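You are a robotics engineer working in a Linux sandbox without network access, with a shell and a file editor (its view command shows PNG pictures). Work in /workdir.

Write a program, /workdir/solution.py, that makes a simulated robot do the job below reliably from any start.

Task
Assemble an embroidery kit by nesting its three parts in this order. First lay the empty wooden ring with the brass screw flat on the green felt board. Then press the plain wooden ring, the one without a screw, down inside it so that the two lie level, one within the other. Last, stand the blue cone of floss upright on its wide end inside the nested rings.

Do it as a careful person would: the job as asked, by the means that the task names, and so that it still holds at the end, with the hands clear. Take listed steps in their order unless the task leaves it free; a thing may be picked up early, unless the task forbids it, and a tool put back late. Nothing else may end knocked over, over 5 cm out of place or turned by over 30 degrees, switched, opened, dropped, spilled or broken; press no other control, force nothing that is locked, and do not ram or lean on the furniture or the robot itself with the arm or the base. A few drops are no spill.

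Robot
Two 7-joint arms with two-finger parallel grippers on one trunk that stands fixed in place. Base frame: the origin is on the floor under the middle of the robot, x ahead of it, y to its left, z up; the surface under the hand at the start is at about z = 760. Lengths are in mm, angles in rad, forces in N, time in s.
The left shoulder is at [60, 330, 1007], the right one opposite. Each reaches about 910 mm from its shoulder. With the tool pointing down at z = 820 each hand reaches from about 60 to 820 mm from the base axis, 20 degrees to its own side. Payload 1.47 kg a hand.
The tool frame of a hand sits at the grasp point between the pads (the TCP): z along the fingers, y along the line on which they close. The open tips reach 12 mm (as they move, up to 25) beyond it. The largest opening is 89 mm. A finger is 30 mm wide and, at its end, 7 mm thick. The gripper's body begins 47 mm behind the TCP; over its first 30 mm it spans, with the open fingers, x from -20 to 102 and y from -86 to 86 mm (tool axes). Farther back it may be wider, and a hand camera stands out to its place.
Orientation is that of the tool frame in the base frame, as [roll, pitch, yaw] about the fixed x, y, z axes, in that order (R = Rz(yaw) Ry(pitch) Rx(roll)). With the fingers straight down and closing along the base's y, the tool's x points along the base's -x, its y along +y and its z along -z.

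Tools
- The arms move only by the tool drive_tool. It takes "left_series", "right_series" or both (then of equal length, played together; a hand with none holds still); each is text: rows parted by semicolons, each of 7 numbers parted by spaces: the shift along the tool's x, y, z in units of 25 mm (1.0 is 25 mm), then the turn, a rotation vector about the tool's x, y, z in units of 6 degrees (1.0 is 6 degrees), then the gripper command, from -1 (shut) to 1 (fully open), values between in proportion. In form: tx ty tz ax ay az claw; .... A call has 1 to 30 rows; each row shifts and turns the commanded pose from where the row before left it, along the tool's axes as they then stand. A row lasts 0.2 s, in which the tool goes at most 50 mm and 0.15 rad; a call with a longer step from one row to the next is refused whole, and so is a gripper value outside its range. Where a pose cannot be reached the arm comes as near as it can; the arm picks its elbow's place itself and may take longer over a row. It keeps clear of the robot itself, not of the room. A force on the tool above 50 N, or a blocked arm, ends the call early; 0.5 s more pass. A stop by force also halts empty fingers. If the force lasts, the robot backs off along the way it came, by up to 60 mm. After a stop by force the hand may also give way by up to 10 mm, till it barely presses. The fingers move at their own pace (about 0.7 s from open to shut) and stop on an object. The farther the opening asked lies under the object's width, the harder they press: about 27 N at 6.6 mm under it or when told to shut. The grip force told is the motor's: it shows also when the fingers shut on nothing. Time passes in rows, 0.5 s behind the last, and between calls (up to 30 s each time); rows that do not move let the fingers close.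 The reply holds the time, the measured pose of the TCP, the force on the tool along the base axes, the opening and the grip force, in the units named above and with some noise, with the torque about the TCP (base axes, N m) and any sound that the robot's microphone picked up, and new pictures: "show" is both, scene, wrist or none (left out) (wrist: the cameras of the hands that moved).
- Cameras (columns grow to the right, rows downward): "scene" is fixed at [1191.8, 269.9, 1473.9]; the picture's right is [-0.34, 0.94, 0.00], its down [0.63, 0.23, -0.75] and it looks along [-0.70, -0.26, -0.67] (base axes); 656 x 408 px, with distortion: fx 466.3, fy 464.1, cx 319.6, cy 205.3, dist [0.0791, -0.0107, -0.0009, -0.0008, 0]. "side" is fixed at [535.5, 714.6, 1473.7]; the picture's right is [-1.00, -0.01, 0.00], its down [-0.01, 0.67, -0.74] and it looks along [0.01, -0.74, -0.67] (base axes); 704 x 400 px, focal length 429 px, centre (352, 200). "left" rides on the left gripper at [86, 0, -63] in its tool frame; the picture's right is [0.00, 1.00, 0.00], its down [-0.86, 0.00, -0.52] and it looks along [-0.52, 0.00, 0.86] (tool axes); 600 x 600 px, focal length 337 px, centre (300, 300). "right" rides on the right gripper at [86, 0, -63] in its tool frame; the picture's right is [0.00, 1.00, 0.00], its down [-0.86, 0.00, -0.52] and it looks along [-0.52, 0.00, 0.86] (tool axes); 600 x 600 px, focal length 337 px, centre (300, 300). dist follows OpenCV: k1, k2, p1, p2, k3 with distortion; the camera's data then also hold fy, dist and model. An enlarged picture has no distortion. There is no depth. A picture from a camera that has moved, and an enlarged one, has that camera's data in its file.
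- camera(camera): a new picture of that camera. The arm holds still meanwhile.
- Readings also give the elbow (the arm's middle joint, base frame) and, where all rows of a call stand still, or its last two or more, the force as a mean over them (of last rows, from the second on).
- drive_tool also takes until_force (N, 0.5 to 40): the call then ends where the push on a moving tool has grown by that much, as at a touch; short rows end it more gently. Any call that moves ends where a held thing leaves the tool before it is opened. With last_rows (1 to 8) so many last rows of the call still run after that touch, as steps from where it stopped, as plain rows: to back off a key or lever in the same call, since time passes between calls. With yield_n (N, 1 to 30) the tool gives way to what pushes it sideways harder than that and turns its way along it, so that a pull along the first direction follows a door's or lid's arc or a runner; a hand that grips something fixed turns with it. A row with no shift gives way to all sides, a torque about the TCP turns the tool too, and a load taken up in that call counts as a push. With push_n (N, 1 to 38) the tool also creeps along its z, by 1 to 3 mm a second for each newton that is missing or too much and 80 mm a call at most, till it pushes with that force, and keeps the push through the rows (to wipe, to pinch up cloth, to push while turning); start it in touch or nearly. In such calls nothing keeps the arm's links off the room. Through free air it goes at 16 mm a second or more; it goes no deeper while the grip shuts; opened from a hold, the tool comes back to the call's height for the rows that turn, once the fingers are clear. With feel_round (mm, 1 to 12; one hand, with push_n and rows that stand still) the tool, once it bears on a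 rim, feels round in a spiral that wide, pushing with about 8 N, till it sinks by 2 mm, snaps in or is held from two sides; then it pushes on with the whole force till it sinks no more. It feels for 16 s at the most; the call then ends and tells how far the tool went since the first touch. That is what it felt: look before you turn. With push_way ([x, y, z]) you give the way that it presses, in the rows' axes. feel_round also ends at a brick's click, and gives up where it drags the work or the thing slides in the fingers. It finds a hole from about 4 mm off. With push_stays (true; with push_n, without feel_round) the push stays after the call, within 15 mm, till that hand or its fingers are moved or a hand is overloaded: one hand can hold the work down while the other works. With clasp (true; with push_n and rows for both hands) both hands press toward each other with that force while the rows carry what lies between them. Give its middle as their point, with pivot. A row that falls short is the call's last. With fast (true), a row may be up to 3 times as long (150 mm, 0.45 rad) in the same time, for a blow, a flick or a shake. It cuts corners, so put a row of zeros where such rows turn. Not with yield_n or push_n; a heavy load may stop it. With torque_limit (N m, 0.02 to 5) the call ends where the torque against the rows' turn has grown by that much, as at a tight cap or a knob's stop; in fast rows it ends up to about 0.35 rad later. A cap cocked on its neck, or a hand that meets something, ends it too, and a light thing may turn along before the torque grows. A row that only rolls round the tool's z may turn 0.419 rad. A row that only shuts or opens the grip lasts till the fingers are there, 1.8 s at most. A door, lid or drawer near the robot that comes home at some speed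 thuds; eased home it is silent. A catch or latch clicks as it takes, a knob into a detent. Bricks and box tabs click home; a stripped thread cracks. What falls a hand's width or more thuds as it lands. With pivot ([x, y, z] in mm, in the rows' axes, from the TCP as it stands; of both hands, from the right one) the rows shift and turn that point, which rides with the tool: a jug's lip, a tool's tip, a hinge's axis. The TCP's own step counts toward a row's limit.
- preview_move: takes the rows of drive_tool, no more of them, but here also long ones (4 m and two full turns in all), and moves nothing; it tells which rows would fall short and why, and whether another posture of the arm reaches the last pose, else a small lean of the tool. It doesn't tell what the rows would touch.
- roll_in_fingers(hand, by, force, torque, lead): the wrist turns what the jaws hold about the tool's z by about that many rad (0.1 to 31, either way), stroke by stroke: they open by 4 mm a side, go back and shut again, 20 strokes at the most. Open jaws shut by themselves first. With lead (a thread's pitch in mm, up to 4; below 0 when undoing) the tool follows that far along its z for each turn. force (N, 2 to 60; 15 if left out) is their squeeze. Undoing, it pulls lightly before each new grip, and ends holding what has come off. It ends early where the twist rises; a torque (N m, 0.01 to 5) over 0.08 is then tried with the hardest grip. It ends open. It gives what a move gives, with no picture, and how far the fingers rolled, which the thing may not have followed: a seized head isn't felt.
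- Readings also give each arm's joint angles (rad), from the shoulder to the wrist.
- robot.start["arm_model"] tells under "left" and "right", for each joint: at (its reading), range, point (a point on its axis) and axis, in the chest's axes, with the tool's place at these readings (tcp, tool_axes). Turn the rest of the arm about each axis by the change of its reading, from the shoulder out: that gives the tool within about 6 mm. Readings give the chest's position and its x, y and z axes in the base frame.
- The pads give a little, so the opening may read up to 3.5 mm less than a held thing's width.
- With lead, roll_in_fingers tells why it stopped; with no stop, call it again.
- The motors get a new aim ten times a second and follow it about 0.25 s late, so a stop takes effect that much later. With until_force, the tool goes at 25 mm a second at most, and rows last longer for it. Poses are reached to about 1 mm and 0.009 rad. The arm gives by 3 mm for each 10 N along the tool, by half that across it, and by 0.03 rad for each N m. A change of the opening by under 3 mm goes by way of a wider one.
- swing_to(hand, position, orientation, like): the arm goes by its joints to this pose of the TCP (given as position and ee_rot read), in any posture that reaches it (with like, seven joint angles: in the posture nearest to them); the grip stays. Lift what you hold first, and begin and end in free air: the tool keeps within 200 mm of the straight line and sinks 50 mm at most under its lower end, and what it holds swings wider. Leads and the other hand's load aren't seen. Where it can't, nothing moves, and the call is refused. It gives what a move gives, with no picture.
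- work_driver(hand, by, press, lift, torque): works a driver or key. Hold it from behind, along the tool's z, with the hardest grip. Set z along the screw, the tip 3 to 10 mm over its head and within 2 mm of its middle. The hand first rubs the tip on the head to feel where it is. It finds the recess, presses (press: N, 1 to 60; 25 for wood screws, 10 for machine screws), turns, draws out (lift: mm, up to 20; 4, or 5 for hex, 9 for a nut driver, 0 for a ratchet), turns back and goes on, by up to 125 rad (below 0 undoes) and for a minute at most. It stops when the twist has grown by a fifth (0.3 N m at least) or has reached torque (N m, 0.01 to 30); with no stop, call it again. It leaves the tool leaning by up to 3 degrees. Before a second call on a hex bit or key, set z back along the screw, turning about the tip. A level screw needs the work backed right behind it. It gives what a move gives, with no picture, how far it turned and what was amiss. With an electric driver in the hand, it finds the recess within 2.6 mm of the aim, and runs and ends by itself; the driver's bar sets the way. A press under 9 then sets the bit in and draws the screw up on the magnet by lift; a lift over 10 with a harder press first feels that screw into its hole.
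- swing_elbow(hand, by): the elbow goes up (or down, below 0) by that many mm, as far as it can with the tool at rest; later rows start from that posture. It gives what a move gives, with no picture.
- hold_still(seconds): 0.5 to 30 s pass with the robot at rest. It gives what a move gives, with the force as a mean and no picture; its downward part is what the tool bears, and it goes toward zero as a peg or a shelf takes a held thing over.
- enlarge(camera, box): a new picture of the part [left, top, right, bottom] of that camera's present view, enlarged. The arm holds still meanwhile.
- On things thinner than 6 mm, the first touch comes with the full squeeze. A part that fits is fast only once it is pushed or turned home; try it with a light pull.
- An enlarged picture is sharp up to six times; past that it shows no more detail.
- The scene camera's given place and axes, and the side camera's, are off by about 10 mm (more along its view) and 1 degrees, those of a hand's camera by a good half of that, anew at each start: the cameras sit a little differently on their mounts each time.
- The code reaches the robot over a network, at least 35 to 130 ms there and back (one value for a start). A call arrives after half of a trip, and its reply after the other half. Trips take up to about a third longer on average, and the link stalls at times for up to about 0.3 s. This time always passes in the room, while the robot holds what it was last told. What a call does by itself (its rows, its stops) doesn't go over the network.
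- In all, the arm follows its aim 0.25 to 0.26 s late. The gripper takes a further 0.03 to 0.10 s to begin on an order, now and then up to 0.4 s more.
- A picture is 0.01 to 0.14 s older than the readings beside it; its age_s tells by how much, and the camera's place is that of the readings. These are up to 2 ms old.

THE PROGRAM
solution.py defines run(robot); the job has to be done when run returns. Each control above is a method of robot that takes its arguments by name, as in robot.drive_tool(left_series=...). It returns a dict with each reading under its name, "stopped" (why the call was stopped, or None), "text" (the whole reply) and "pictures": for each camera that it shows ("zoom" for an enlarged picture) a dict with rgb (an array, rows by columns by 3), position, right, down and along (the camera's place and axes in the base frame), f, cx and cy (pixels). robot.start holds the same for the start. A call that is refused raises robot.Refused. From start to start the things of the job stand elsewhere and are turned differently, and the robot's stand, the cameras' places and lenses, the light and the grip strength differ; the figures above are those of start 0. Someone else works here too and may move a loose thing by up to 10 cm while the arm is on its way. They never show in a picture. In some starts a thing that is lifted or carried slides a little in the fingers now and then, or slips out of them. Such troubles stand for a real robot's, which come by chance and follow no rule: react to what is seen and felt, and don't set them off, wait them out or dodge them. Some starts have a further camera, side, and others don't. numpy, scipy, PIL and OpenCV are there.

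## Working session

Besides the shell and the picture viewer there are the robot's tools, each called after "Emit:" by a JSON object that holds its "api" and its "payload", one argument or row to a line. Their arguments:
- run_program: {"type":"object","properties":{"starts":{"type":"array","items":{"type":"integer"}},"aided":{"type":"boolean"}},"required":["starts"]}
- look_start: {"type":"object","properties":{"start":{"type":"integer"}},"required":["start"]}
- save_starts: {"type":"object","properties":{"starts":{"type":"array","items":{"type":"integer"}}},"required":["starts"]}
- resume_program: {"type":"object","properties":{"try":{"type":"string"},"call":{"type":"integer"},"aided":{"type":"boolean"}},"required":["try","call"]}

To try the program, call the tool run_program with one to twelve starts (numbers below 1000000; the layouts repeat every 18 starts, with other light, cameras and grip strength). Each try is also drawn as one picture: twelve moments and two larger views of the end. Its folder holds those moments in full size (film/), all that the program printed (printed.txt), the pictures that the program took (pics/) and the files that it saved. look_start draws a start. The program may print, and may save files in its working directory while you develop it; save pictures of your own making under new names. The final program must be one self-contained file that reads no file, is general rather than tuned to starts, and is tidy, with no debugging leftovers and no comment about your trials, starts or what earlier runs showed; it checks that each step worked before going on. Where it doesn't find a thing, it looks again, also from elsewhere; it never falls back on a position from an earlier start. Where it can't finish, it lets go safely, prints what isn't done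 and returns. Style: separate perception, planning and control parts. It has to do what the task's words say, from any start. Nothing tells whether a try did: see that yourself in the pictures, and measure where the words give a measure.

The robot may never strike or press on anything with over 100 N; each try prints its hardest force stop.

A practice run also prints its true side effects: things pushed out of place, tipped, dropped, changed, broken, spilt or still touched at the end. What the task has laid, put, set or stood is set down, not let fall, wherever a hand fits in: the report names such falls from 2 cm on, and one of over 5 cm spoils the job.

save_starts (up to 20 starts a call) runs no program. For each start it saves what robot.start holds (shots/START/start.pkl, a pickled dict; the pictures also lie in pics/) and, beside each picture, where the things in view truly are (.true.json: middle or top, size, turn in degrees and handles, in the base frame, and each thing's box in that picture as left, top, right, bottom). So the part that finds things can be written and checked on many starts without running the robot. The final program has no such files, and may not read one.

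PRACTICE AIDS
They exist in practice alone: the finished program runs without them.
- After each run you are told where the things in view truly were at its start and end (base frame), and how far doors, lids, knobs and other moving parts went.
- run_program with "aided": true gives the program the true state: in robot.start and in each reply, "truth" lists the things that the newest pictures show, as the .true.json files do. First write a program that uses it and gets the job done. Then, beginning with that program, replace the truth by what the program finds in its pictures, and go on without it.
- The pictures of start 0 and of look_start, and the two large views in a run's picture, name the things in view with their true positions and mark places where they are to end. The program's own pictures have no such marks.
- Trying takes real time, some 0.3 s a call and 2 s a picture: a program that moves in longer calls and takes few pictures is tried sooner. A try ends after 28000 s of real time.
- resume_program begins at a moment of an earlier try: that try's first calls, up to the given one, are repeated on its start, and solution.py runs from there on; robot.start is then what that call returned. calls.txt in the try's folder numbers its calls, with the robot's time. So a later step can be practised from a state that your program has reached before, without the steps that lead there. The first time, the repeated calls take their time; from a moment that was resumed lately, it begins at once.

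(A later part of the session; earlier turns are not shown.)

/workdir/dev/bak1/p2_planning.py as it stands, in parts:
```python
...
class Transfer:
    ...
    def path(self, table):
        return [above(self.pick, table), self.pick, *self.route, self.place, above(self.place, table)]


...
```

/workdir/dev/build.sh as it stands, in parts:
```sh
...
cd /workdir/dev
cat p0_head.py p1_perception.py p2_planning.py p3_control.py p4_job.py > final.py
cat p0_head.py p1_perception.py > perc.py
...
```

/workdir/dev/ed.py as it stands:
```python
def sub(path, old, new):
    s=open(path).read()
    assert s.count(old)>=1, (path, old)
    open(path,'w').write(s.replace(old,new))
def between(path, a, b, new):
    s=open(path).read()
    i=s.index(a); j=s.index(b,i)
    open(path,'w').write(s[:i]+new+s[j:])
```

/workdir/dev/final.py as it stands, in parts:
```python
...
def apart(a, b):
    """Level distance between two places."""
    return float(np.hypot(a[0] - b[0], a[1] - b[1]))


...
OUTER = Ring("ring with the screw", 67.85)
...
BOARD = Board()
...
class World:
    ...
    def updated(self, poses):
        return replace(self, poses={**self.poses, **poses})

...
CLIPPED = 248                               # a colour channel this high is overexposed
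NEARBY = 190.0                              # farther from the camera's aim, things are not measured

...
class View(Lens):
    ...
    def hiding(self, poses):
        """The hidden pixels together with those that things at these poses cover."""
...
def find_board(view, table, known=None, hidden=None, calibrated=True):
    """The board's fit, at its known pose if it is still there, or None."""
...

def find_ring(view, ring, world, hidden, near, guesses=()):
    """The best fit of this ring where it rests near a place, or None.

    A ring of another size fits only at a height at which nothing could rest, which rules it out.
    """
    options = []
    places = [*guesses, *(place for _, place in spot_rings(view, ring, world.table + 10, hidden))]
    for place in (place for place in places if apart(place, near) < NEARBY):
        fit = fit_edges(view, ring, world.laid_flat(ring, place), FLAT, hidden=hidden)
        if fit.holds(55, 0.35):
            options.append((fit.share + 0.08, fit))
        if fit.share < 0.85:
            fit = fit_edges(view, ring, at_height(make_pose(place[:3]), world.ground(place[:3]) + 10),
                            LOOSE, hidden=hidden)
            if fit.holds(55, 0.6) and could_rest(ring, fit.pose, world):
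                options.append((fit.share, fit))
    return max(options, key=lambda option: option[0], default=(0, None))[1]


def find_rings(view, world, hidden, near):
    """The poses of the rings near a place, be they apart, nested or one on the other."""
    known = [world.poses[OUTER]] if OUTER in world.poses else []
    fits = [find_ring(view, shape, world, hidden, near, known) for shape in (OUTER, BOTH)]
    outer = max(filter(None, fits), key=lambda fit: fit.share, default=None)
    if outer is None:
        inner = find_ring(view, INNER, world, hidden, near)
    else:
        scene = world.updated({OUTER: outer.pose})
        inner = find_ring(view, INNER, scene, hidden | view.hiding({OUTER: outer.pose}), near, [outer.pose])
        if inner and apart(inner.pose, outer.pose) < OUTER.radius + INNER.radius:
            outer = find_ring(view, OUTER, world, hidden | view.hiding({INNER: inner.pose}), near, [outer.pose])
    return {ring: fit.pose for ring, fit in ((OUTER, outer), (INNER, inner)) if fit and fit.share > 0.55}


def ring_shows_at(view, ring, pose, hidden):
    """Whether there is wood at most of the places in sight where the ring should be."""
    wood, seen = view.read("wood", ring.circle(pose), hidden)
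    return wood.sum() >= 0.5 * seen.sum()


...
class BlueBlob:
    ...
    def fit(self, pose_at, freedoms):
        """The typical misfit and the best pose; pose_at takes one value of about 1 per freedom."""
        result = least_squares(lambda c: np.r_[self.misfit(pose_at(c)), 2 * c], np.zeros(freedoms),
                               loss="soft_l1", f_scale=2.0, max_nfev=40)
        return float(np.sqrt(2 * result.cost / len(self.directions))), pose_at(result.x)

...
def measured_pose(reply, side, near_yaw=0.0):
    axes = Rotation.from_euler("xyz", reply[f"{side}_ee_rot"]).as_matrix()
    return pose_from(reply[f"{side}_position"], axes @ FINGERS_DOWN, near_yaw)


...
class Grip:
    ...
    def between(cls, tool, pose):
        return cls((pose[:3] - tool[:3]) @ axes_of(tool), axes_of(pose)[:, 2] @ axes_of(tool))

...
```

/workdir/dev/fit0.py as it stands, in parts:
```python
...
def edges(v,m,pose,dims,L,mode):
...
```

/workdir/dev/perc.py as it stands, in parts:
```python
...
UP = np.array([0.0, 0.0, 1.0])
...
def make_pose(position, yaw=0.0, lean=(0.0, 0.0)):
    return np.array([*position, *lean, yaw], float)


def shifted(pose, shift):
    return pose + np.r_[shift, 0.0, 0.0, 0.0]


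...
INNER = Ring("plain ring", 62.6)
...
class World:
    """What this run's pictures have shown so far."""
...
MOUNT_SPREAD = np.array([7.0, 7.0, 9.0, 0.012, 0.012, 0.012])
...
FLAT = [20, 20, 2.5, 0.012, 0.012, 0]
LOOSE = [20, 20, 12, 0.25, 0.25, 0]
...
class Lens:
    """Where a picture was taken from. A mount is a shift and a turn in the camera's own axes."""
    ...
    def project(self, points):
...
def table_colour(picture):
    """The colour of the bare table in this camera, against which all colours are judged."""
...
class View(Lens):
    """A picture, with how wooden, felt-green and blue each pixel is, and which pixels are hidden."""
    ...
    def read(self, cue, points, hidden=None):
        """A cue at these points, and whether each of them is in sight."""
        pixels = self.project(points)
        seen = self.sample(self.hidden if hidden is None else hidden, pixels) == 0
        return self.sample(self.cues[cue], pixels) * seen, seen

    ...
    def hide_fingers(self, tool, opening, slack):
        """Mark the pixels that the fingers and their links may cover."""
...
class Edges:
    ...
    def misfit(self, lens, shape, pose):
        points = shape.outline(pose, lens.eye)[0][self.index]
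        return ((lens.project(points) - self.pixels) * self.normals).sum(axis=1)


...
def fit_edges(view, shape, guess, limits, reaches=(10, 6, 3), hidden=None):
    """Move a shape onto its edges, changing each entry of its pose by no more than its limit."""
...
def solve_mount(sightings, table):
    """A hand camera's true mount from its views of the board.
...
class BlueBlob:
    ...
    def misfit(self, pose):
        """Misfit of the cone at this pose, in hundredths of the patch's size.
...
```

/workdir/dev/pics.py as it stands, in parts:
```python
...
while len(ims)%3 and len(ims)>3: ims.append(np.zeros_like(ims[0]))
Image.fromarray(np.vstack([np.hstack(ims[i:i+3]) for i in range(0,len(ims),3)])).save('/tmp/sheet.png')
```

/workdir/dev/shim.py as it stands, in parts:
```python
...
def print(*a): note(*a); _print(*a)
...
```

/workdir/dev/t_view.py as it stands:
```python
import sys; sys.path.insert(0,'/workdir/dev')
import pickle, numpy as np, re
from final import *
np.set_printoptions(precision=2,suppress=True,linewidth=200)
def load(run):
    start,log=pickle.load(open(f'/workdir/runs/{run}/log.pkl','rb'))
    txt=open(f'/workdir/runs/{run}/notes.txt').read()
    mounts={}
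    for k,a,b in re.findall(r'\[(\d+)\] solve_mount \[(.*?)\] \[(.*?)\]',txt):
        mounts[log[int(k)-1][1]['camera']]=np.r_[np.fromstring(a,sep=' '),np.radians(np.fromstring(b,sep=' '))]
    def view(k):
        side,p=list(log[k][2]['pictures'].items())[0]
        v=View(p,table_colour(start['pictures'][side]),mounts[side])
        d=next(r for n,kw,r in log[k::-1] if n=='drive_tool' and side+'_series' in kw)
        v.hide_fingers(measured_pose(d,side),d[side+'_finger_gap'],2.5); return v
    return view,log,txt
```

Emit:
{"api": "run_program", "payload": {
  "starts": [303,19,1079,1095,1091,1041,1037,1081]
}}

```text
start 303: the program ran to its end; ended at 240 s after 121 calls; force stops 0; side effects: none; picture: runs/034_start303/film.png
truly, at the start (base frame, mm): outer hoop ring middle [517.0, 260.0, 765.0], turned 43.0 degrees; felt bead board middle [534.0, -57.0, 764.0], turned -141.0 degrees; inner hoop ring middle [495.0, -306.0, 765.0], turned -133.0 degrees; outer ring top [495.0, 233.0, 760.0], turned 43.0 degrees; floss cone middle [860.0, 395.0, 808.0], turned 143.0 degrees; outer ring screw middle [449.0, 292.0, 765.0], turned to 0.0 degrees (shut 0.0, open 2880.0); outer ring half middle [464.0, 203.0, 765.0], turned to 0.0 degrees (shut 0.0, open 3.0)
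truly, at the end (base frame, mm): outer hoop ring middle [558.0, -32.0, 773.0], turned 39.0 degrees; felt bead board middle [535.0, -57.0, 764.0], turned -141.0 degrees; inner hoop ring middle [535.0, -58.0, 773.0], turned -129.0 degrees; outer ring top [534.0, -58.0, 768.0], turned 39.0 degrees; floss cone middle [535.0, -58.0, 816.0], turned 142.0 degrees
truly, parts that move: outer ring screw turns from 0 (shut) to 2880 (open) degrees: 0 at the start, 0 to 0 on the way, 0 at the end; outer ring half turns from 0 (shut) to 3 (open) degrees: 0 at the start, 0 to 0 on the way, 0 at the end; hoop thumb screw turns from -360 (shut) to 360 (open) degrees: -0 at the start, -0 to -0 on the way, -0 at the end; winder chuck turns from 0 (shut) to 360 (open) degrees: 0 at the start, 0 to 0 on the way, 0 at the end; iron heat dial turns from 0 (shut) to 270 (open) degrees: 0 at the start, 0 to 0 on the way, 0 at the end; practice hoop screw turns from -360 (shut) to 0 (open) degrees: 0 at the start, 0 to 0 on the way, 0 at the end
The kit is assembled.

start 19: the program ran to its end; ended at 242 s after 121 calls; force stops 0; side effects: none; picture: runs/034_start19/film.png
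truly, at the start (base frame, mm): outer hoop ring middle [538.0, 441.0, 765.0], turned 51.0 degrees; felt bead board middle [464.0, -28.0, 764.0], turned -20.0 degrees; inner hoop ring middle [448.0, -283.0, 765.0], turned 31.0 degrees; outer ring top [520.0, 411.0, 760.0], turned 51.0 degrees; floss cone middle [726.0, 358.0, 808.0], turned -149.0 degrees; outer ring screw middle [466.0, 463.0, 765.0], turned to 0.0 degrees (shut 0.0, open 2880.0); outer ring half middle [493.0, 377.0, 765.0], turned to 0.0 degrees (shut 0.0, open 3.0)
truly, at the end (base frame, mm): outer hoop ring middle [481.0, 3.0, 773.0], turned 57.0 degrees; felt bead board middle [464.0, -28.0, 764.0], turned -20.0 degrees; inner hoop ring middle [465.0, -28.0, 773.0], turned 61.0 degrees; outer ring top [466.0, -29.0, 768.0], turned 57.0 degrees; floss cone middle [467.0, -30.0, 816.0], turned -153.0 degrees; winder crank middle [684.0, -630.0, 823.0], turned to 0.0 degrees (shut 0.0, open 360.0)
truly, parts that move: outer ring screw turns from 0 (shut) to 2880 (open) degrees: 0 at the start, 0 to 0 on the way, 0 at the end; outer ring half turns from 0 (shut) to 3 (open) degrees: 0 at the start, 0 to 0 on the way, 0 at the end; winder crank turns from 0 (shut) to 360 (open) degrees: 0 at the start, 0 to 0 on the way, 0 at the end; practice hoop screw turns from -360 (shut) to 0 (open) degrees: 0 at the start, 0 to 0 on the way, 0 at the end; hoop thumb screw turns from -360 (shut) to 360 (open) degrees: -0 at the start, -0 to -0 on the way, -0 at the end; winder chuck turns from 0 (shut) to 360 (open) degrees: 0 at the start, 0 to 0 on the way, 0 at the end
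The kit is assembled.

start 1079: the program ran to its end; ended at 234 s after 121 calls; force stops 0; side effects: none; picture: runs/034_start1079/film.png
truly, at the start (base frame, mm): outer hoop ring middle [510.0, 217.0, 765.0], turned -89.0 degrees; felt bead board middle [504.0, -51.0, 764.0], turned 93.0 degrees; inner hoop ring middle [440.0, -381.0, 765.0], turned -76.0 degrees; outer ring top [504.0, 252.0, 760.0], turned -89.0 degrees; floss cone middle [579.0, 338.0, 808.0], turned -31.0 degrees; outer ring half middle [503.0, 295.0, 765.0], turned to 0.0 degrees (shut 0.0, open 3.0); outer ring screw middle [579.0, 247.0, 765.0], turned to 0.0 degrees (shut 0.0, open 2880.0); practice hoop middle [690.0, -298.0, 765.0], turned -70.0 degrees; tiger embroidery hoop middle [764.0, 101.0, 767.0], turned -90.0 degrees; practice hoop screw middle [767.0, -277.0, 765.0], turned to 0.0 degrees (shut -360.0, open 0.0); linen cloth middle [736.0, 134.0, 764.0]; hoop thumb screw middle [821.0, 125.0, 769.0], turned to -0.0 degrees (shut -360.0, open 360.0); thread offcut middle [875.0, 13.0, 761.0]; flame floss skein middle [856.0, 109.0, 768.0], turned -90.0 degrees; floss bobbin middle [850.0, -300.0, 763.0], turned -65.0 degrees; floss cone middle [665.0, -470.0, 824.0], turned -90.0 degrees
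truly, at the end (base frame, mm): outer hoop ring middle [510.0, -86.0, 773.0], turned -87.0 degrees; felt bead board middle [504.0, -51.0, 764.0], turned 93.0 degrees; inner hoop ring middle [503.0, -51.0, 773.0], turned -82.0 degrees; outer ring top [503.0, -52.0, 768.0], turned -87.0 degrees; floss cone middle [501.0, -53.0, 816.0], turned -30.0 degrees; winder crank middle [634.0, -680.0, 823.0], turned to 0.0 degrees (shut 0.0, open 360.0); winder chuck middle [665.0, -580.0, 806.0], turned to 0.0 degrees (shut 0.0, open 360.0); floss cone middle [665.0, -470.0, 824.0], turned -90.0 degrees
truly, parts that move: outer ring half turns from 0 (shut) to 3 (open) degrees: 0 at the start, 0 to 0 on the way, 0 at the end; outer ring screw turns from 0 (shut) to 2880 (open) degrees: 0 at the start, 0 to 0 on the way, 0 at the end; practice hoop screw turns from -360 (shut) to 0 (open) degrees: 0 at the start, 0 to 0 on the way, 0 at the end; hoop thumb screw turns from -360 (shut) to 360 (open) degrees: -0 at the start, -0 to -0 on the way, -0 at the end; winder crank turns from 0 (shut) to 360 (open) degrees: 0 at the start, 0 to 0 on the way, 0 at the end; winder chuck turns from 0 (shut) to 360 (open) degrees: 0 at the start, 0 to 0 on the way, 0 at the end
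The kit is assembled.

start 1095: the program ran to its end; ended at 299 s after 155 calls; force stops 0; side effects: none; picture: runs/034_start1095/film.png
truly, at the start (base frame, mm): outer hoop ring middle [517.0, 260.0, 765.0], turned 43.0 degrees; felt bead board middle [534.0, -57.0, 764.0], turned -141.0 degrees; inner hoop ring middle [495.0, -306.0, 765.0], turned -133.0 degrees; outer ring top [495.0, 233.0, 760.0], turned 43.0 degrees; floss cone middle [860.0, 395.0, 808.0], turned 143.0 degrees; outer ring screw middle [449.0, 292.0, 765.0], turned to 0.0 degrees (shut 0.0, open 2880.0); outer ring half middle [464.0, 203.0, 765.0], turned to 0.0 degrees (shut 0.0, open 3.0)
truly, at the end (base frame, mm): outer hoop ring middle [633.0, -117.0, 773.0], turned 14.0 degrees; felt bead board middle [599.0, -131.0, 764.0], turned -140.0 degrees; inner hoop ring middle [600.0, -131.0, 773.0], turned -127.0 degrees; outer ring top [600.0, -130.0, 768.0], turned 14.0 degrees; floss cone middle [598.0, -131.0, 816.0], turned 130.0 degrees
truly, parts that move: outer ring screw turns from 0 (shut) to 2880 (open) degrees: 0 at the start, 0 to 0 on the way, 0 at the end; outer ring half turns from 0 (shut) to 3 (open) degrees: 0 at the start, 0 to 0 on the way, 0 at the end; practice hoop screw turns from -360 (shut) to 0 (open) degrees: 0 at the start, 0 to 0 on the way, 0 at the end; hoop thumb screw turns from -360 (shut) to 360 (open) degrees: -0 at the start, -0 to -0 on the way, -0 at the end; winder chuck turns from 0 (shut) to 360 (open) degrees: 0 at the start, 0 to 0 on the way, 0 at the end; winder crank turns from 0 (shut) to 360 (open) degrees: 0 at the start, 0 to 0 on the way, 0 at the end; iron heat dial turns from 0 (shut) to 270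 (open) degrees: 0 at the start, 0 to 0 on the way, 0 at the end
Setback: the fingers did not get hold of the plain ring
The kit is assembled.

start 1091: the program ran to its end; ended at 234 s after 120 calls; force stops 0; side effects: none; picture: runs/034_start1091/film.png
truly, at the start (base frame, mm): outer hoop ring middle [505.0, 375.0, 765.0], turned -58.0 degrees; felt bead board middle [451.0, -38.0, 764.0], turned 85.0 degrees; inner hoop ring middle [469.0, -331.0, 765.0], turned 44.0 degrees; outer ring top [482.0, 402.0, 760.0], turned -58.0 degrees; floss cone middle [701.0, 394.0, 808.0], turned 61.0 degrees; outer ring half middle [459.0, 438.0, 765.0], turned to 0.0 degrees (shut 0.0, open 3.0); outer ring screw middle [549.0, 436.0, 765.0], turned to 0.0 degrees (shut 0.0, open 2880.0); tiger embroidery hoop middle [764.0, 151.0, 767.0], turned -90.0 degrees; practice hoop middle [690.0, -248.0, 765.0], turned -70.0 degrees; linen cloth middle [736.0, 184.0, 764.0]; practice hoop screw middle [767.0, -227.0, 765.0], turned to 0.0 degrees (shut -360.0, open 0.0); hoop thumb screw middle [821.0, 175.0, 769.0], turned to -0.0 degrees (shut -360.0, open 360.0); thread offcut middle [875.0, 63.0, 761.0]; flame floss skein middle [856.0, 159.0, 768.0], turned -90.0 degrees
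truly, at the end (base frame, mm): outer hoop ring middle [475.0, -62.0, 773.0], turned -54.0 degrees; felt bead board middle [451.0, -38.0, 764.0], turned 85.0 degrees; inner hoop ring middle [450.0, -36.0, 773.0], turned 47.0 degrees; outer ring top [450.0, -37.0, 768.0], turned -54.0 degrees; floss cone middle [450.0, -40.0, 816.0], turned 63.0 degrees; floss cone middle [665.0, -420.0, 824.0], turned -90.0 degrees
truly, parts that move: outer ring half turns from 0 (shut) to 3 (open) degrees: 0 at the start, 0 to 0 on the way, 0 at the end; outer ring screw turns from 0 (shut) to 2880 (open) degrees: 0 at the start, 0 to 0 on the way, 0 at the end; practice hoop screw turns from -360 (shut) to 0 (open) degrees: 0 at the start, 0 to 0 on the way, 0 at the end; hoop thumb screw turns from -360 (shut) to 360 (open) degrees: -0 at the start, -0 to -0 on the way, -0 at the end; winder crank turns from 0 (shut) to 360 (open) degrees: 0 at the start, 0 to 0 on the way, 0 at the end; winder chuck turns from 0 (shut) to 360 (open) degrees: 0 at the start, 0 to 0 on the way, 0 at the end
The kit is assembled.

start 1041: the program ran to its end; ended at 261 s after 137 calls; force stops 0; side effects: none; picture: runs/034_start1041/film.png
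truly, at the start (base frame, mm): outer hoop ring middle [517.0, 260.0, 765.0], turned 43.0 degrees; felt bead board middle [534.0, -57.0, 764.0], turned -141.0 degrees; inner hoop ring middle [495.0, -306.0, 765.0], turned -133.0 degrees; outer ring top [495.0, 233.0, 760.0], turned 43.0 degrees; floss cone middle [860.0, 395.0, 808.0], turned 143.0 degrees; outer ring screw middle [449.0, 292.0, 765.0], turned to 0.0 degrees (shut 0.0, open 2880.0); outer ring half middle [464.0, 203.0, 765.0], turned to 0.0 degrees (shut 0.0, open 3.0); practice hoop middle [790.0, -298.0, 765.0], turned -70.0 degrees
truly, at the end (base frame, mm): outer hoop ring middle [636.0, -102.0, 773.0], turned 26.0 degrees; felt bead board middle [606.0, -121.0, 764.0], turned -140.0 degrees; inner hoop ring middle [606.0, -122.0, 773.0], turned -139.0 degrees; outer ring top [607.0, -121.0, 768.0], turned 26.0 degrees; floss cone middle [606.0, -122.0, 816.0], turned 130.0 degrees
truly, parts that move: outer ring screw turns from 0 (shut) to 2880 (open) degrees: 0 at the start, 0 to 0 on the way, 0 at the end; outer ring half turns from 0 (shut) to 3 (open) degrees: 0 at the start, 0 to 0 on the way, 0 at the end; practice hoop screw turns from -360 (shut) to 0 (open) degrees: 0 at the start, 0 to 0 on the way, 0 at the end; hoop thumb screw turns from -360 (shut) to 360 (open) degrees: -0 at the start, -0 to -0 on the way, -0 at the end; winder chuck turns from 0 (shut) to 360 (open) degrees: 0 at the start, 0 to 0 on the way, 0 at the end; iron heat dial turns from 0 (shut) to 270 (open) degrees: 0 at the start, 0 to 0 on the way, 0 at the end
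The kit is assembled.

start 1037: the program ran to its end; ended at 269 s after 135 calls; force stops 0; side effects: none; picture: runs/034_start1037/film.png
truly, at the start (base frame, mm): outer hoop ring middle [505.0, 375.0, 765.0], turned -58.0 degrees; felt bead board middle [451.0, -38.0, 764.0], turned 85.0 degrees; inner hoop ring middle [469.0, -331.0, 765.0], turned 44.0 degrees; outer ring top [482.0, 402.0, 760.0], turned -58.0 degrees; floss cone middle [701.0, 394.0, 808.0], turned 61.0 degrees; outer ring half middle [459.0, 438.0, 765.0], turned to 0.0 degrees (shut 0.0, open 3.0); outer ring screw middle [549.0, 436.0, 765.0], turned to 0.0 degrees (shut 0.0, open 2880.0)
truly, at the end (base frame, mm): outer hoop ring middle [536.0, -97.0, 773.0], turned -54.0 degrees; felt bead board middle [510.0, -72.0, 764.0], turned 85.0 degrees; inner hoop ring middle [511.0, -73.0, 773.0], turned 40.0 degrees; outer ring top [511.0, -72.0, 768.0], turned -54.0 degrees; floss cone middle [510.0, -72.0, 816.0], turned 65.0 degrees; winder crank middle [634.0, -630.0, 823.0], turned to 0.0 degrees (shut 0.0, open 360.0); winder chuck middle [665.0, -530.0, 806.0], turned to 0.0 degrees (shut 0.0, open 360.0); floss cone middle [665.0, -420.0, 824.0], turned -90.0 degrees
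truly, parts that move: outer ring half turns from 0 (shut) to 3 (open) degrees: 0 at the start, 0 to 0 on the way, 0 at the end; outer ring screw turns from 0 (shut) to 2880 (open) degrees: 0 at the start, 0 to 0 on the way, 0 at the end; winder crank turns from 0 (shut) to 360 (open) degrees: 0 at the start, 0 to 0 on the way, 0 at the end; winder chuck turns from 0 (shut) to 360 (open) degrees: 0 at the start, 0 to 0 on the way, 0 at the end; practice hoop screw turns from -360 (shut) to 0 (open) degrees: 0 at the start, 0 to 0 on the way, 0 at the end; hoop thumb screw turns from -360 (shut) to 360 (open) degrees: -0 at the start, -0 to -0 on the way, -0 at the end
The kit is assembled.

start 1081: the program ran to its end; ended at 231 s after 120 calls; force stops 0; side effects: none; picture: runs/034_start1081/film.png
truly, at the start (base frame, mm): outer hoop ring middle [538.0, 441.0, 765.0], turned 51.0 degrees; felt bead board middle [464.0, -28.0, 764.0], turned -20.0 degrees; inner hoop ring middle [448.0, -283.0, 765.0], turned 31.0 degrees; outer ring top [520.0, 411.0, 760.0], turned 51.0 degrees; floss cone middle [726.0, 358.0, 808.0], turned -149.0 degrees; outer ring screw middle [466.0, 463.0, 765.0], turned to 0.0 degrees (shut 0.0, open 2880.0); outer ring half middle [493.0, 377.0, 765.0], turned to 0.0 degrees (shut 0.0, open 3.0); practice hoop middle [740.0, -248.0, 765.0], turned -70.0 degrees; linen cloth middle [786.0, 184.0, 764.0]; tiger embroidery hoop middle [814.0, 151.0, 767.0], turned -90.0 degrees; practice hoop screw middle [817.0, -227.0, 765.0], turned to 0.0 degrees (shut -360.0, open 0.0)
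truly, at the end (base frame, mm): outer hoop ring middle [479.0, 4.0, 773.0], turned 58.0 degrees; felt bead board middle [464.0, -28.0, 764.0], turned -20.0 degrees; inner hoop ring middle [465.0, -27.0, 773.0], turned 5.0 degrees; outer ring top [465.0, -28.0, 768.0], turned 58.0 degrees; floss cone middle [464.0, -29.0, 816.0], turned -149.0 degrees
truly, parts that move: outer ring screw turns from 0 (shut) to 2880 (open) degrees: 0 at the start, 0 to 0 on the way, 0 at the end; outer ring half turns from 0 (shut) to 3 (open) degrees: 0 at the start, 0 to 0 on the way, 0 at the end; practice hoop screw turns from -360 (shut) to 0 (open) degrees: 0 at the start, 0 to 0 on the way, 0 at the end; winder crank turns from 0 (shut) to 360 (open) degrees: 0 at the start, 0 to 0 on the way, 0 at the end; hoop thumb screw turns from -360 (shut) to 360 (open) degrees: -0 at the start, -0 to -0 on the way, -0 at the end; winder chuck turns from 0 (shut) to 360 (open) degrees: 0 at the start, 0 to 0 on the way, 0 at the end
The kit is assembled.
```

```bash
cd /workdir; grep -B7 -A9 "Setback" runs/034_start1095/notes.txt | cut -c1-230; for s in 303 19 1079 1095 1091 1041 1037 1081; do echo "== $s"; grep -h "solve_mount" runs/034_start$s/notes.txt | sed 's/board.*misfit/misfit/' | cut -c1-120; grep -h "try_insertion\|cpu" runs/034_start$s/notes.txt | cut -c1-140;  grep -h "line_up" runs/034_start$s/notes.txt | grep -o "([0-9]*, [0-9]*)" | tr '\n' ' '; echo; done
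```

```text
[62] line_up held (600.5 -130.8 801.9 s0.007) goal (598.8 -131.9 760.5 s0.001) (73, 73) {}
[64] lower left True [542.8 -95.  794.2] tips 769.4
[69] survey ring  ['felt (599.5 -130.8 759.9 s0.000)', 'ring (600.6 -130.6 773.2 s0.004)', 'blue (860.9 394.3 759.9 s0.000)'] screw 100 {}
[73] survey plain ['plain(496.3 -302.4 773.8 s0.059)', 'felt (599.5 -130.8 759.9 s0.000)', 'ring (600.6 -130.6 773.2 s0.004)', 'blue (860.9 394.3 759.9 s0.000)'] screw 100 {}
[74] plan right plain ring (array([ 434.1 , -301.79,  800.15,   -0.02,    0.06,   -1.6 ]), 2, array([ 538.12, -134.37,  798.25,    0.  ,   -0.  ,   -1.51]))
[79] lower right False [ 430.9 -305.9  798.1] tips 772.9
[80] open_to right 0.1
[80] Setback: the fingers did not get hold of the plain ring
[84] survey felt  ['felt (598.3 -130.4 759.9 s0.000)', 'ring (599.4 -130.1 773.8 s0.008)', 'plain(496.3 -302.4 773.8 s0.059)', 'blue (860.9 394.3 759.9 s0.000)'] screw 102 {}
[88] survey blue  ['blue (859.7 393.8 759.9 s0.000)', 'felt (598.3 -130.4 759.9 s0.000)', 'ring (599.4 -130.1 773.8 s0.008)', 'plain(496.3 -302.4 773.8 s0.059)'] screw 102 {}
[92] survey plain ['plain(495.9 -303.7 768.7 s0.047)', 'blue (859.7 393.8 759.9 s0.000)', 'felt (598.3 -130.4 759.9 s0.000)', 'ring (599.4 -130.1 773.8 s0.008)'] screw 102 {}
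[93] plan right plain ring (array([ 443.91, -336.71,  796.29,   -0.04,    0.03,   -1.02]), 2, array([ 549.59, -168.04,  798.25,    0.  ,    0.  ,   -0.92]))
[98] lower right False [ 441.1 -339.1  790.5] tips 765.3
[99] open_to right 6.1
[101] check_grip (494.0 -307.7 801.2 s0.008) off [  0.3   61.28 -25.61] axis [-0.01 -0.01  1.  ] gap 6.1
[106] check_grip (599.0 -130.2 809.1 s0.009) off [  0.18  60.75 -24.13] axis [ 0. -0.  1.] gap 6.1
[106] line_up held (599.0 -130.2 809.1 s0.009) goal (599.8 -130.9 773.4 s0.001) (189, 199) {}
== 303
[16] solve_mount [ 4.96 -0.06 -1.79] [-0.03  1.04 -0.33] misfit 0.14 [160, 147, 151]
[29] solve_mount [ -6.38  -2.28 -12.13] [-0.72  0.57 -0.24] misfit 0.17 [160, 148, 147]
[75] try_insertion True outer (534.5 -58.4 773.1 s0.003) held (535.4 -58.9 778.9 s0.003)
[121] cpu 36
(78, 78) (179, 204) (0, 0) 
== 19
[16] solve_mount [-1.13  4.72  0.83] [-0.01  0.24 -0.14] misfit 0.17 [160, 141, 160]
[29] solve_mount [-1.    2.12 -5.08] [ 0.19 -0.22 -0.37] misfit 0.15 [160, 141, 155]
[75] try_insertion True outer (465.6 -28.7 772.5 s0.004) held (466.5 -28.6 777.9 s0.003)
[121] cpu 38
(65, 65) (150, 175) (17, 17) 
== 1079
[16] solve_mount [-4.98 -0.04 -8.34] [-0.58 -0.76  0.65] misfit 0.29 [155, 148, 158]
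[29] solve_mount [-3.18 -3.17 -5.93] [ 0.07  0.48 -0.39] misfit 0.11 [160, 146, 160]
[75] try_insertion True outer (502.8 -52.3 773.0 s0.002) held (502.6 -51.5 778.0 s0.002)
[121] cpu 43
(72, 72) (189, 199) (131, 157) 
== 1095
[16] solve_mount [-14.89  12.14  -5.27] [-1.77 -3.8   3.94] misfit 1.10 [160, 149, 127]
[28] solve_mount [-0.15  1.35 -5.02] [ 0.05 -0.36  0.47] misfit 0.08 [160, 144, 159]
[44] solve_mount [ 7.28 -6.05 -1.08] [-0.3   0.58 -1.01] misfit 0.12 [160, 145, 147]
[108] try_insertion True outer (599.8 -130.9 773.4 s0.001) held (598.8 -131.3 778.9 s0.003)
[155] cpu 45
(73, 73) (189, 199) (0, 0) 
== 1091
[16] solve_mount [ 3.51  0.17 -6.01] [-0.27 -0.12 -0.48] misfit 0.12 [160, 153, 156]
[29] solve_mount [ 0.92  3.28 12.48] [ 0.46 -0.06 -0.3 ] misfit 0.12 [160, 144, 151]
[74] try_insertion True outer (450.5 -39.0 772.9 s0.001) held (450.5 -38.1 778.2 s0.002)
[120] cpu 39
(70, 71) (210, 213) (11, 13) 
== 1041
[16] solve_mount [-56.45  58.93  17.91] [-10.55 -10.36   2.  ] misfit 6.52 [160, 149, 107]
[28] solve_mount [-6.37  2.07  5.34] [-0.43 -0.48 -0.21] misfit 0.12 [160, 150, 154]
[44] solve_mount [ 1.77 -2.36  6.  ] [-0.08  0.16 -0.71] misfit 0.22 [160, 151, 147]
[90] try_insertion True outer (606.1 -122.2 773.4 s0.001) held (605.9 -122.4 777.7 s0.006)
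[137] cpu 41
(69, 69) (146, 162) (0, 0) 
== 1037
[16] solve_mount [-136.18   84.02   79.88] [ -0.75 -50.93  58.49] misfit 17.60 [157, 151, 130]
[28] solve_mount [ 3.17 -1.47  5.51] [ 0.32 -0.49 -0.19] misfit 0.10 [160, 148, 149]
[44] solve_mount [ 1.86 -6.08  3.97] [ 0.11  0.05 -0.04] misfit 0.12 [160, 135, 158]
[89] try_insertion True outer (510.0 -72.0 773.6 s0.004) held (510.5 -72.4 779.2 s0.002)
[135] cpu 45
(85, 86) (190, 198) (14, 15) 
== 1081
[16] solve_mount [ 0.88 -0.61 -1.6 ] [-0.1  -0.33 -0.19] misfit 0.12 [160, 137, 155]
[29] solve_mount [ 5.86  0.22 -1.57] [ 0.64  0.03 -0.42] misfit 0.15 [160, 142, 153]
[74] try_insertion True outer (464.7 -27.5 772.6 s0.002) held (465.4 -27.3 777.4 s0.004)
[120] cpu 34
(55, 57) (194, 203) (24, 214) 
```

```bash
cd /workdir/dev; cat > /tmp/t.py <<'EOF'
import sys; sys.path.insert(0,'/workdir/dev')
from t_view import *
import glob
from PIL import Image
rows=[]
for f in glob.glob('/workdir/runs/0[123]*/notes.txt'):
    for a,b,m in re.findall(r'solve_mount \[(.*?)\] \[(.*?)\].*misfit (\S+)',open(f).read()):
        v=np.r_[np.fromstring(a,sep=' '),np.radians(np.fromstring(b,sep=' '))]
        rows.append((float(m),np.abs(v/MOUNT_SPREAD).max(),f.split('/')[-2]))
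rows.sort(); print(len(rows), 'good max spread', max(r[1] for r in rows if r[0]<0.4))
for r in rows:
    if r[0]>0.24: print('%.2f %.1f %s'%r, end='; ')
view,log,txt=load('034_start1095')
ims=[]
for k in (72,77,91):
    v=view(k); w=World(table=759.9)
    true=make_pose([495,-306,765]); c=v.project(true[:3]).astype(int)
    fl=fit_edges(v,INNER,true,FLAT); lo=fit_edges(v,INNER,shifted(true,5*UP),LOOSE)
    print('\n',k,fl.pose,fl.matched,fl.edges.looked_for,'|',lo.pose,lo.matched,lo.edges.looked_for)
    s=np.s_[max(c[1]-150,0):c[1]+150,max(c[0]-150,0):c[0]+150]
    a=v.picture['rgb'][s]; b=np.repeat((v.cues['wood'][s]*255).astype(np.uint8)[...,None],3,2)
    ims.append(np.vstack([cv2.resize(x,(540,540),interpolation=cv2.INTER_NEAREST) for x in (a,b)]))
Image.fromarray(np.hstack(ims)).save('/tmp/sheet.png')
EOF
python3 /tmp/t.py
```

```text
101 good max spread 2.1544444444444446
0.27 0.6 015_start10; 0.29 1.1 034_start1079; 0.30 1.2 010_start8; 1.10 5.7 034_start1095; 4.73 102.8 012_start2; 6.52 15.3 034_start1041; 7.42 119.8 017_start4; 11.78 105.0 015_start10; 17.60 85.1 034_start1037; 51.61 21.9 010_start15; 53.76 16.8 021_start124; 
 72 [ 494.34 -305.93  764.99    0.     -0.      0.  ] 234 288 | [ 494.17 -306.08  765.05    0.01   -0.01    0.  ] 235 288Traceback (most recent call last):
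  File "/tmp/t.py", line 16, in <module>
    v=view(k); w=World(table=759.9)
  File "/workdir/dev/t_view.py", line 12, in view
    side,p=list(log[k][2]['pictures'].items())[0]
           ~~~~~~~~~~~~~~~~~~~~~~~~~~~~~~~~~~~^^^
IndexError: list index out of range
```

View /tmp/sheet.png

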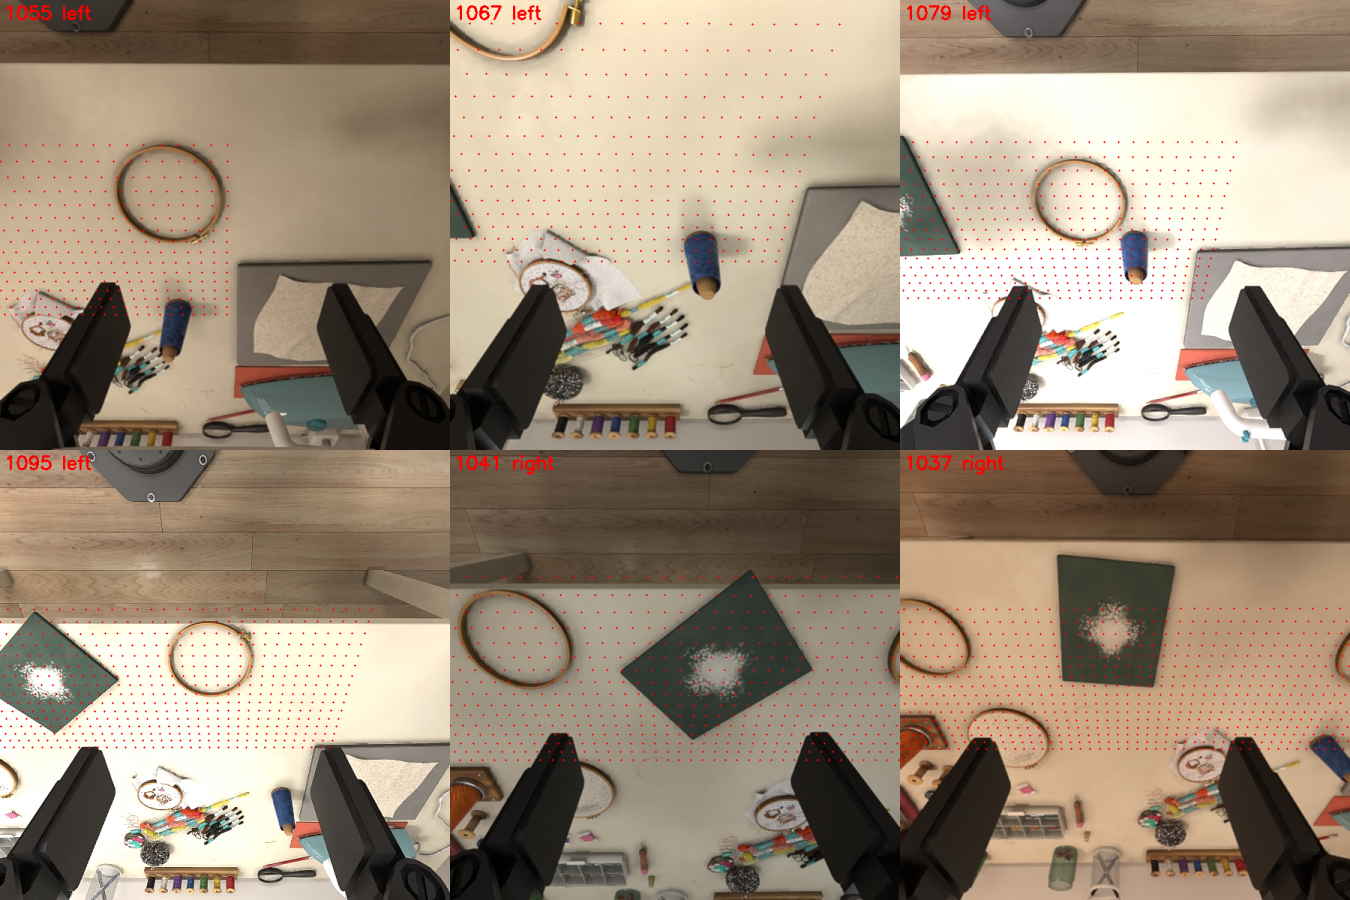

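```bash
cd /workdir/dev; cat > /tmp/t.py <<'EOF'
import sys; sys.path.insert(0,'/workdir/dev')
from t_view import *
import final
from PIL import Image
view,log,txt=load('034_start1095')
_fr=final.find_ring
def fr(view,ring,*a,**k):
    r=_fr(view,ring,*a,**k); print('   find_ring',ring.name,r and (r.pose,r.matched,r.edges.looked_for,round(r.share,2))); return r
final.find_ring=fr
ims=[]
for k in (72,76,91):
    v=view(k); w=World(table=759.9,poses={BOARD:make_pose([599.5,-130.8,759.9],0.7),OUTER:make_pose([600.6,-130.6,773.2])})
    true=make_pose([495,-306,765]); c=v.project(true[:3]).astype(int)
    fl=fit_edges(v,INNER,true,FLAT); lo=fit_edges(v,INNER,shifted(true,5*UP),LOOSE)
    print(k,fl.pose,fl.matched,fl.edges.looked_for,'|',lo.pose,lo.matched,lo.edges.looked_for)
    if k!=76: print(find_rings(v,w,v.hidden,true))
    s=np.s_[max(c[1]-150,0):c[1]+150,max(c[0]-150,0):c[0]+150] if k!=76 else np.s_[:,:]
    a=v.picture['rgb'][s]; b=np.repeat((v.cues['wood'][s]*255).astype(np.uint8)[...,None],3,2)
    ims.append(np.vstack([cv2.resize(x,(480,480),interpolation=cv2.INTER_NEAREST) for x in (a,b)]))
Image.fromarray(np.hstack(ims)).save('/tmp/sheet.png')
EOF
python3 /tmp/t.py
```

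```text
72 [ 494.34 -305.93  764.99    0.     -0.      0.  ] 234 288 | [ 494.17 -306.08  765.05    0.01   -0.01    0.  ] 235 288
   find_ring ring with the screw None
   find_ring pair of nested rings (array([ 494.54, -305.37,  765.66,   -0.  ,    0.  ,    0.  ]), 120, 288, 0.42)
   find_ring plain ring (array([ 495.86, -303.48,  769.06,    0.02,    0.04,    0.  ]), 85, 116, 0.73)
   find_ring ring with the screw None
{Ring(name='plain ring', radius=62.6, half_wall=2.0): array([ 495.86, -303.48,  769.06,    0.02,    0.04,    0.  ])}
76 [ 494.6  -306.34  765.26   -0.      0.      0.  ] 210 239 | [ 494.61 -306.34  765.27   -0.      0.      0.  ] 210 239
91 [ 494.45 -306.13  765.27    0.     -0.      0.  ] 232 288 | [ 494.25 -306.34  765.28    0.01   -0.01    0.  ] 239 288
   find_ring ring with the screw None
   find_ring pair of nested rings (array([ 494.68, -305.54,  765.97,   -0.  ,    0.  ,    0.  ]), 117, 288, 0.41)
   find_ring plain ring (array([ 496.01, -303.68,  768.76,    0.01,    0.05,    0.  ]), 91, 120, 0.76)
   find_ring ring with the screw None
{Ring(name='plain ring', radius=62.6, half_wall=2.0): array([ 496.01, -303.68,  768.76,    0.01,    0.05,    0.  ])}
```

View /tmp/sheet.png

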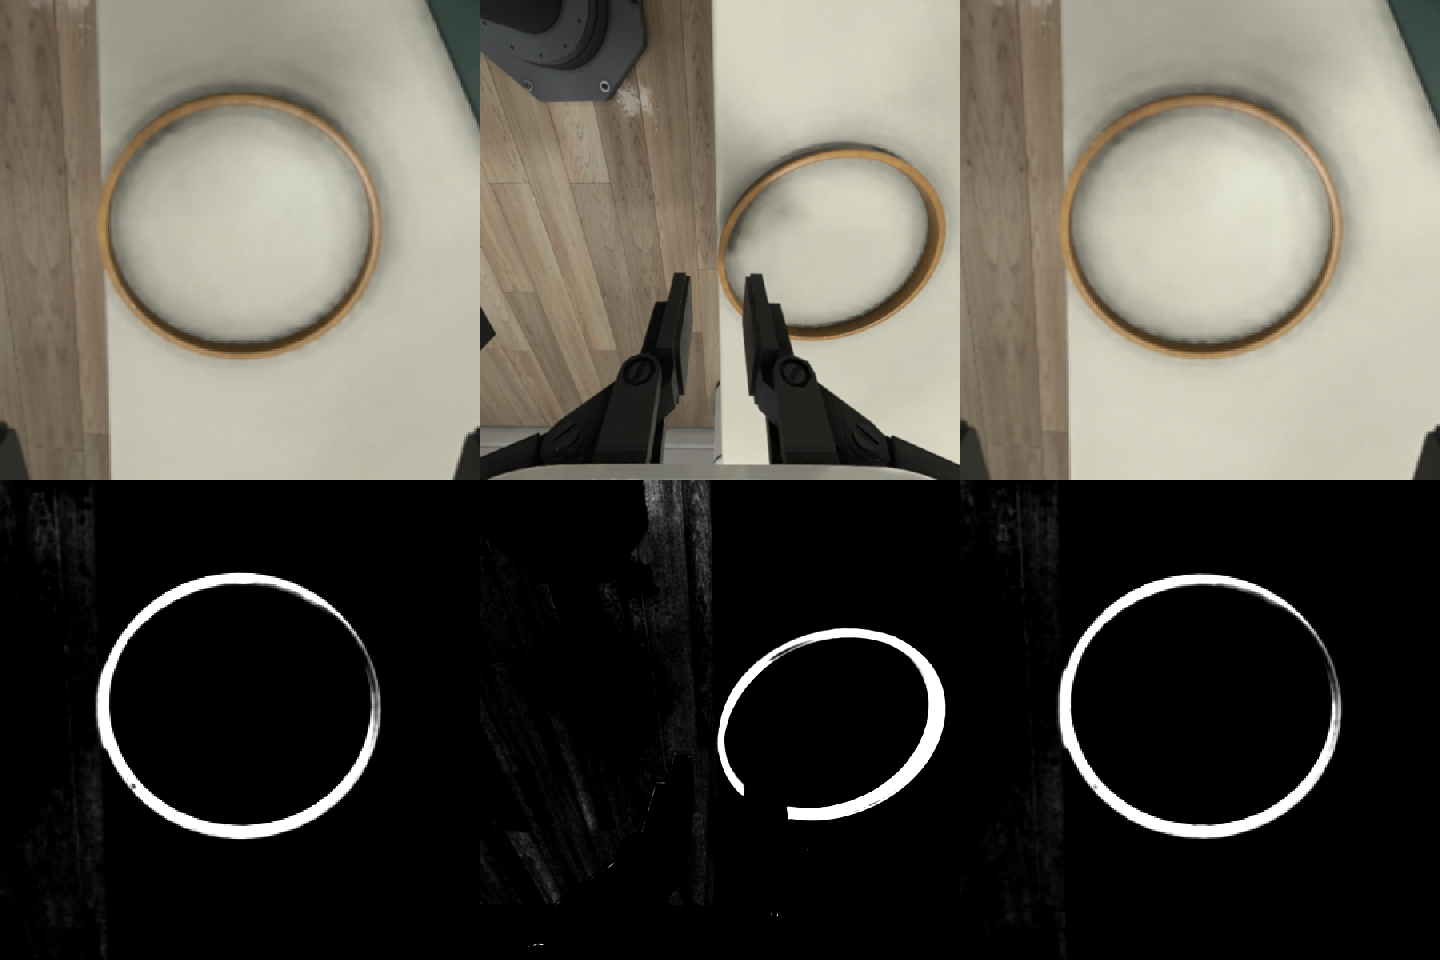

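```bash
cd /workdir/dev; cp final.py old_034.py; cat t_rings.py; cat > /tmp/e.py <<'EOF'
import sys; sys.path.insert(0,'/workdir/dev')
from ed import sub, between
between('p1_perception.py', "    outer = max(filter(None, fits)", "def ring_shows_at", '''    outer = max(filter(None, fits), key=lambda fit: fit.share, default=None)
    if outer:
        scene = world.updated({OUTER: outer.pose})
        inner = find_ring(view, INNER, scene, hidden | view.hiding({OUTER: outer.pose}), near, [outer.pose])
        if inner and apart(inner.pose, outer.pose) < OUTER.radius + INNER.radius:
            outer = find_ring(view, OUTER, world, hidden | view.hiding({INNER: inner.pose}), near, [outer.pose])
    if outer is None or outer.share <= SURE_SHARE:
        inner = find_ring(view, INNER, world, hidden, near)
    return {ring: fit.pose for ring, fit in ((OUTER, outer), (INNER, inner)) if fit and fit.share > SURE_SHARE}


''')
sub('p1_perception.py', """NEARBY = 190.0 """, """SURE_SHARE = 0.55                           # of a ring's outline: more than one of its two edges
NEARBY = 190.0 """)
EOF
python3 /tmp/e.py; ./build.sh shim.py
cat > /tmp/t.py <<'EOF'
import sys; sys.path.insert(0,'/workdir/dev')
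from t_view import *
view,log,txt=load('034_start1095')
for k,(n,kw,r) in enumerate(log[:30]):
    if n=='camera' and kw['camera']=='right':
        f=find_board(view(k),759.9); print(k,r.get('clock'),f and (f.pose,f.matched))
EOF
python3 /tmp/t.py
```

```text
import sys,glob; sys.path.insert(0,'/workdir/dev')
from t_view import *
import importlib.util, final
def old_find(view, world, hidden, near):
    outer = find_ring(view, OUTER, world, hidden, near, [world.poses[OUTER]] if OUTER in world.poses else [])
    if outer is None:
        inner = find_ring(view, INNER, world, hidden, near)
    else:
        scene = world.updated({OUTER: outer.pose})
        inner = find_ring(view, INNER, scene, hidden | view.hiding({OUTER: outer.pose}), near, [outer.pose])
        if inner and apart(inner.pose, outer.pose) < OUTER.radius + INNER.radius:
            outer = find_ring(view, OUTER, world, hidden | view.hiding({INNER: inner.pose}), near, [outer.pose])
    return {ring: fit.pose for ring, fit in ((OUTER, outer), (INNER, inner)) if fit and fit.share > 0.55}
new_find=final.find_rings
N={'felt bead board':BOARD,'outer ring':OUTER,'inner hoop ring':INNER}
stat={'old':[0,0,0],'new':[0,0,0]}
for run in sys.argv[1:]:
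    view,log,txt=load(run)
    table=float(re.search(r'board \[\s*\S+\s+\S+\s+(\S+)',txt).group(1))
    for k,what in re.findall(r'\[(\d+)\] survey (\w+)',txt):
        k=int(k)-1
        if what=='blue' and k<150: pass
        try: v=view(k)
        except KeyError: continue
        tr={N[t['name']]:t for t in log[k][2].get('truth',[]) if t['name'] in N}
        near=v.ray_at(np.array([300,246.]),table)
        w=World(table)
        if BOARD in tr: w.poses[BOARD]=make_pose([*tr[BOARD]['centre'][:2],table],np.radians(tr[BOARD].get('yaw',tr[BOARD].get('turn',0))))
        res={}
        for name,f in (('old',old_find),('new',new_find)):
            final.find_rings=f
            found=find_all(v,w,near); out=[]
            for ring in (OUTER,INNER):
                t=tr.get(ring); c=None if t is None else np.array(t.get('top',t.get('centre')),float)
                if c is not None and ring is OUTER: c[2]+=5
                if ring in found and (c is None or apart(c,found[ring])>3.5 or abs(c[2]-found[ring][2])>3.2):
                    out.append(('BAD',ring.name[:5],found[ring][:3].round(),c)); stat[name][2]+=1
                elif ring not in found and c is not None and apart(c,near)<60: out.append(('MISS',ring.name[:5])); stat[name][1]+=1
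                elif ring in found: stat[name][0]+=1
            res[name]=out
        if res['old'] or res['new']: print(run,k,res,flush=True)
print(stat)
6 None (array([533.56, -57.27, 759.29,   0.  ,  -0.  ,   0.68]), 160)
9 None (array([534.19, -57.03, 759.61,   0.  ,  -0.  ,   0.68]), 160)
15 None (array([ 597.95, -130.81,  759.72,   -0.  ,   -0.  ,    0.69]), 129)
18 None (array([ 597.99, -130.52,  759.91,    0.  ,   -0.  ,    0.68]), 160)
21 None (array([ 597.98, -130.5 ,  759.75,   -0.  ,   -0.  ,    0.68]), 160)
27 None (array([ 598.04, -130.49,  760.18,    0.  ,   -0.  ,    0.68]), 160)
```

```bash
cd /workdir/dev; cat > t_cal2.py <<'EOF'
import sys,glob,os; sys.path.insert(0,'/workdir/dev')
from t_view import *
from multiprocessing import Pool
def one(run):
    cv2.setNumThreads(1)
    start,log=pickle.load(open(f'/workdir/runs/{run}/log.pkl','rb')); txt=open(f'/workdir/runs/{run}/notes.txt').read(); out=[]
    for k,table,m in re.findall(r'\[(\d+)\] solve_mount .*board \[\s*\S+\s+\S+\s+(\S+).*misfit (\S+)',txt):
        k=int(k); table=float(table); idx=[i for i in range(k) if log[i][0]=='camera'][-3:]; S=[]
        for i in idx:
            side,p=list(log[i][2]['pictures'].items())[0]
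            v=View(p,table_colour(start['pictures'][side])); d=next(r for n,kw,r in log[i::-1] if n=='drive_tool' and side+'_series' in kw)
            v.hide_fingers(measured_pose(d,side),d[side+'_finger_gap'],12); S.append((v,find_board(v,table,calibrated=False)))
        if any(f is None for v,f in S): out.append((run,k,float(m),None)); continue
        mount,pose,mis=solve_mount(S,table)
        P=[]
        for v,f in S:
            yaw=pose[5]+np.pi*np.round((f.pose[5]-pose[5])/np.pi)
            P.append(np.percentile(np.abs(f.edges.misfit(Lens(v.picture,mount),BOARD,make_pose(pose[:3],yaw))),[50,75,85,90]))
        out.append((run,k,float(m),np.max(P,axis=0)))
    return out
if __name__=='__main__':
    runs=[d.split('/')[-2] for d in sorted(glob.glob('/workdir/runs/0*/log.pkl')) if int(d.split('/')[-2][:3])>=12 and os.path.exists(d[:-7]+'notes.txt')]
    R=[x for o in Pool(2).map(one,runs) for x in o]
    print(len(R),'not refound',[r[:3] for r in R if r[3] is None])
    G=np.array([r[3] for r in R if r[3] is not None and r[2]<0.5]); print('good: median',np.median(G,0),'max',G.max(0))
    for r in R:
        if r[3] is not None and (r[2]>=0.5 or r[3][2]>0.6): print(r)
EOF
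time OMP_NUM_THREADS=1 python3 t_cal2.py; for d in ../runs/0*/notes.txt; do r=$(basename $(dirname $d)); grep -q "{'B'" $d && echo -n "$r "; done
```

```text
91 not refound []
good: median [0.14 0.23 0.28 0.33] max [0.29 0.45 0.65 0.72]
('012_start2', 16, 4.73, array([ 4.72, 11.14, 20.78, 24.14]))
('015_start10', 16, 11.78, array([11.78, 76.04, 85.02, 90.28]))
('017_start4', 13, 7.42, array([ 7.87, 30.49, 44.68, 54.97]))
('021_start124', 16, 53.76, array([ 53.76,  69.86, 104.19, 110.15]))
('023_start16', 16, 0.17, array([0.16, 0.42, 0.65, 0.7 ]))
('034_start1037', 16, 17.6, array([13.31, 58.19, 95.01, 97.41]))
('034_start1041', 16, 6.52, array([  6.52, 109.24, 117.3 , 121.49]))
('034_start1095', 16, 1.1, array([  1.11, 121.43, 128.83, 132.49]))
007_start0 008_start0 008_start8 009_start0 009_start15 009_start6 009_start8 010_start0 010_start15 010_start3 010_start8 011_start8 012_start0 012_start12 012_start14 012_start15 012_start17 012_start2 012_start3 012_start4 013_start1 013_start5 014_start16 014_start7 014_start9 015_start10 015_start13 016_start11 016_start4 017_start11 017_start13 017_start4 018_start11 018_start6 021_start124 021_start134 023_start12 023_start16 023_start3 023_start8 
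real	3m30.830s
user	6m9.758s
sys	0m9.066s
```

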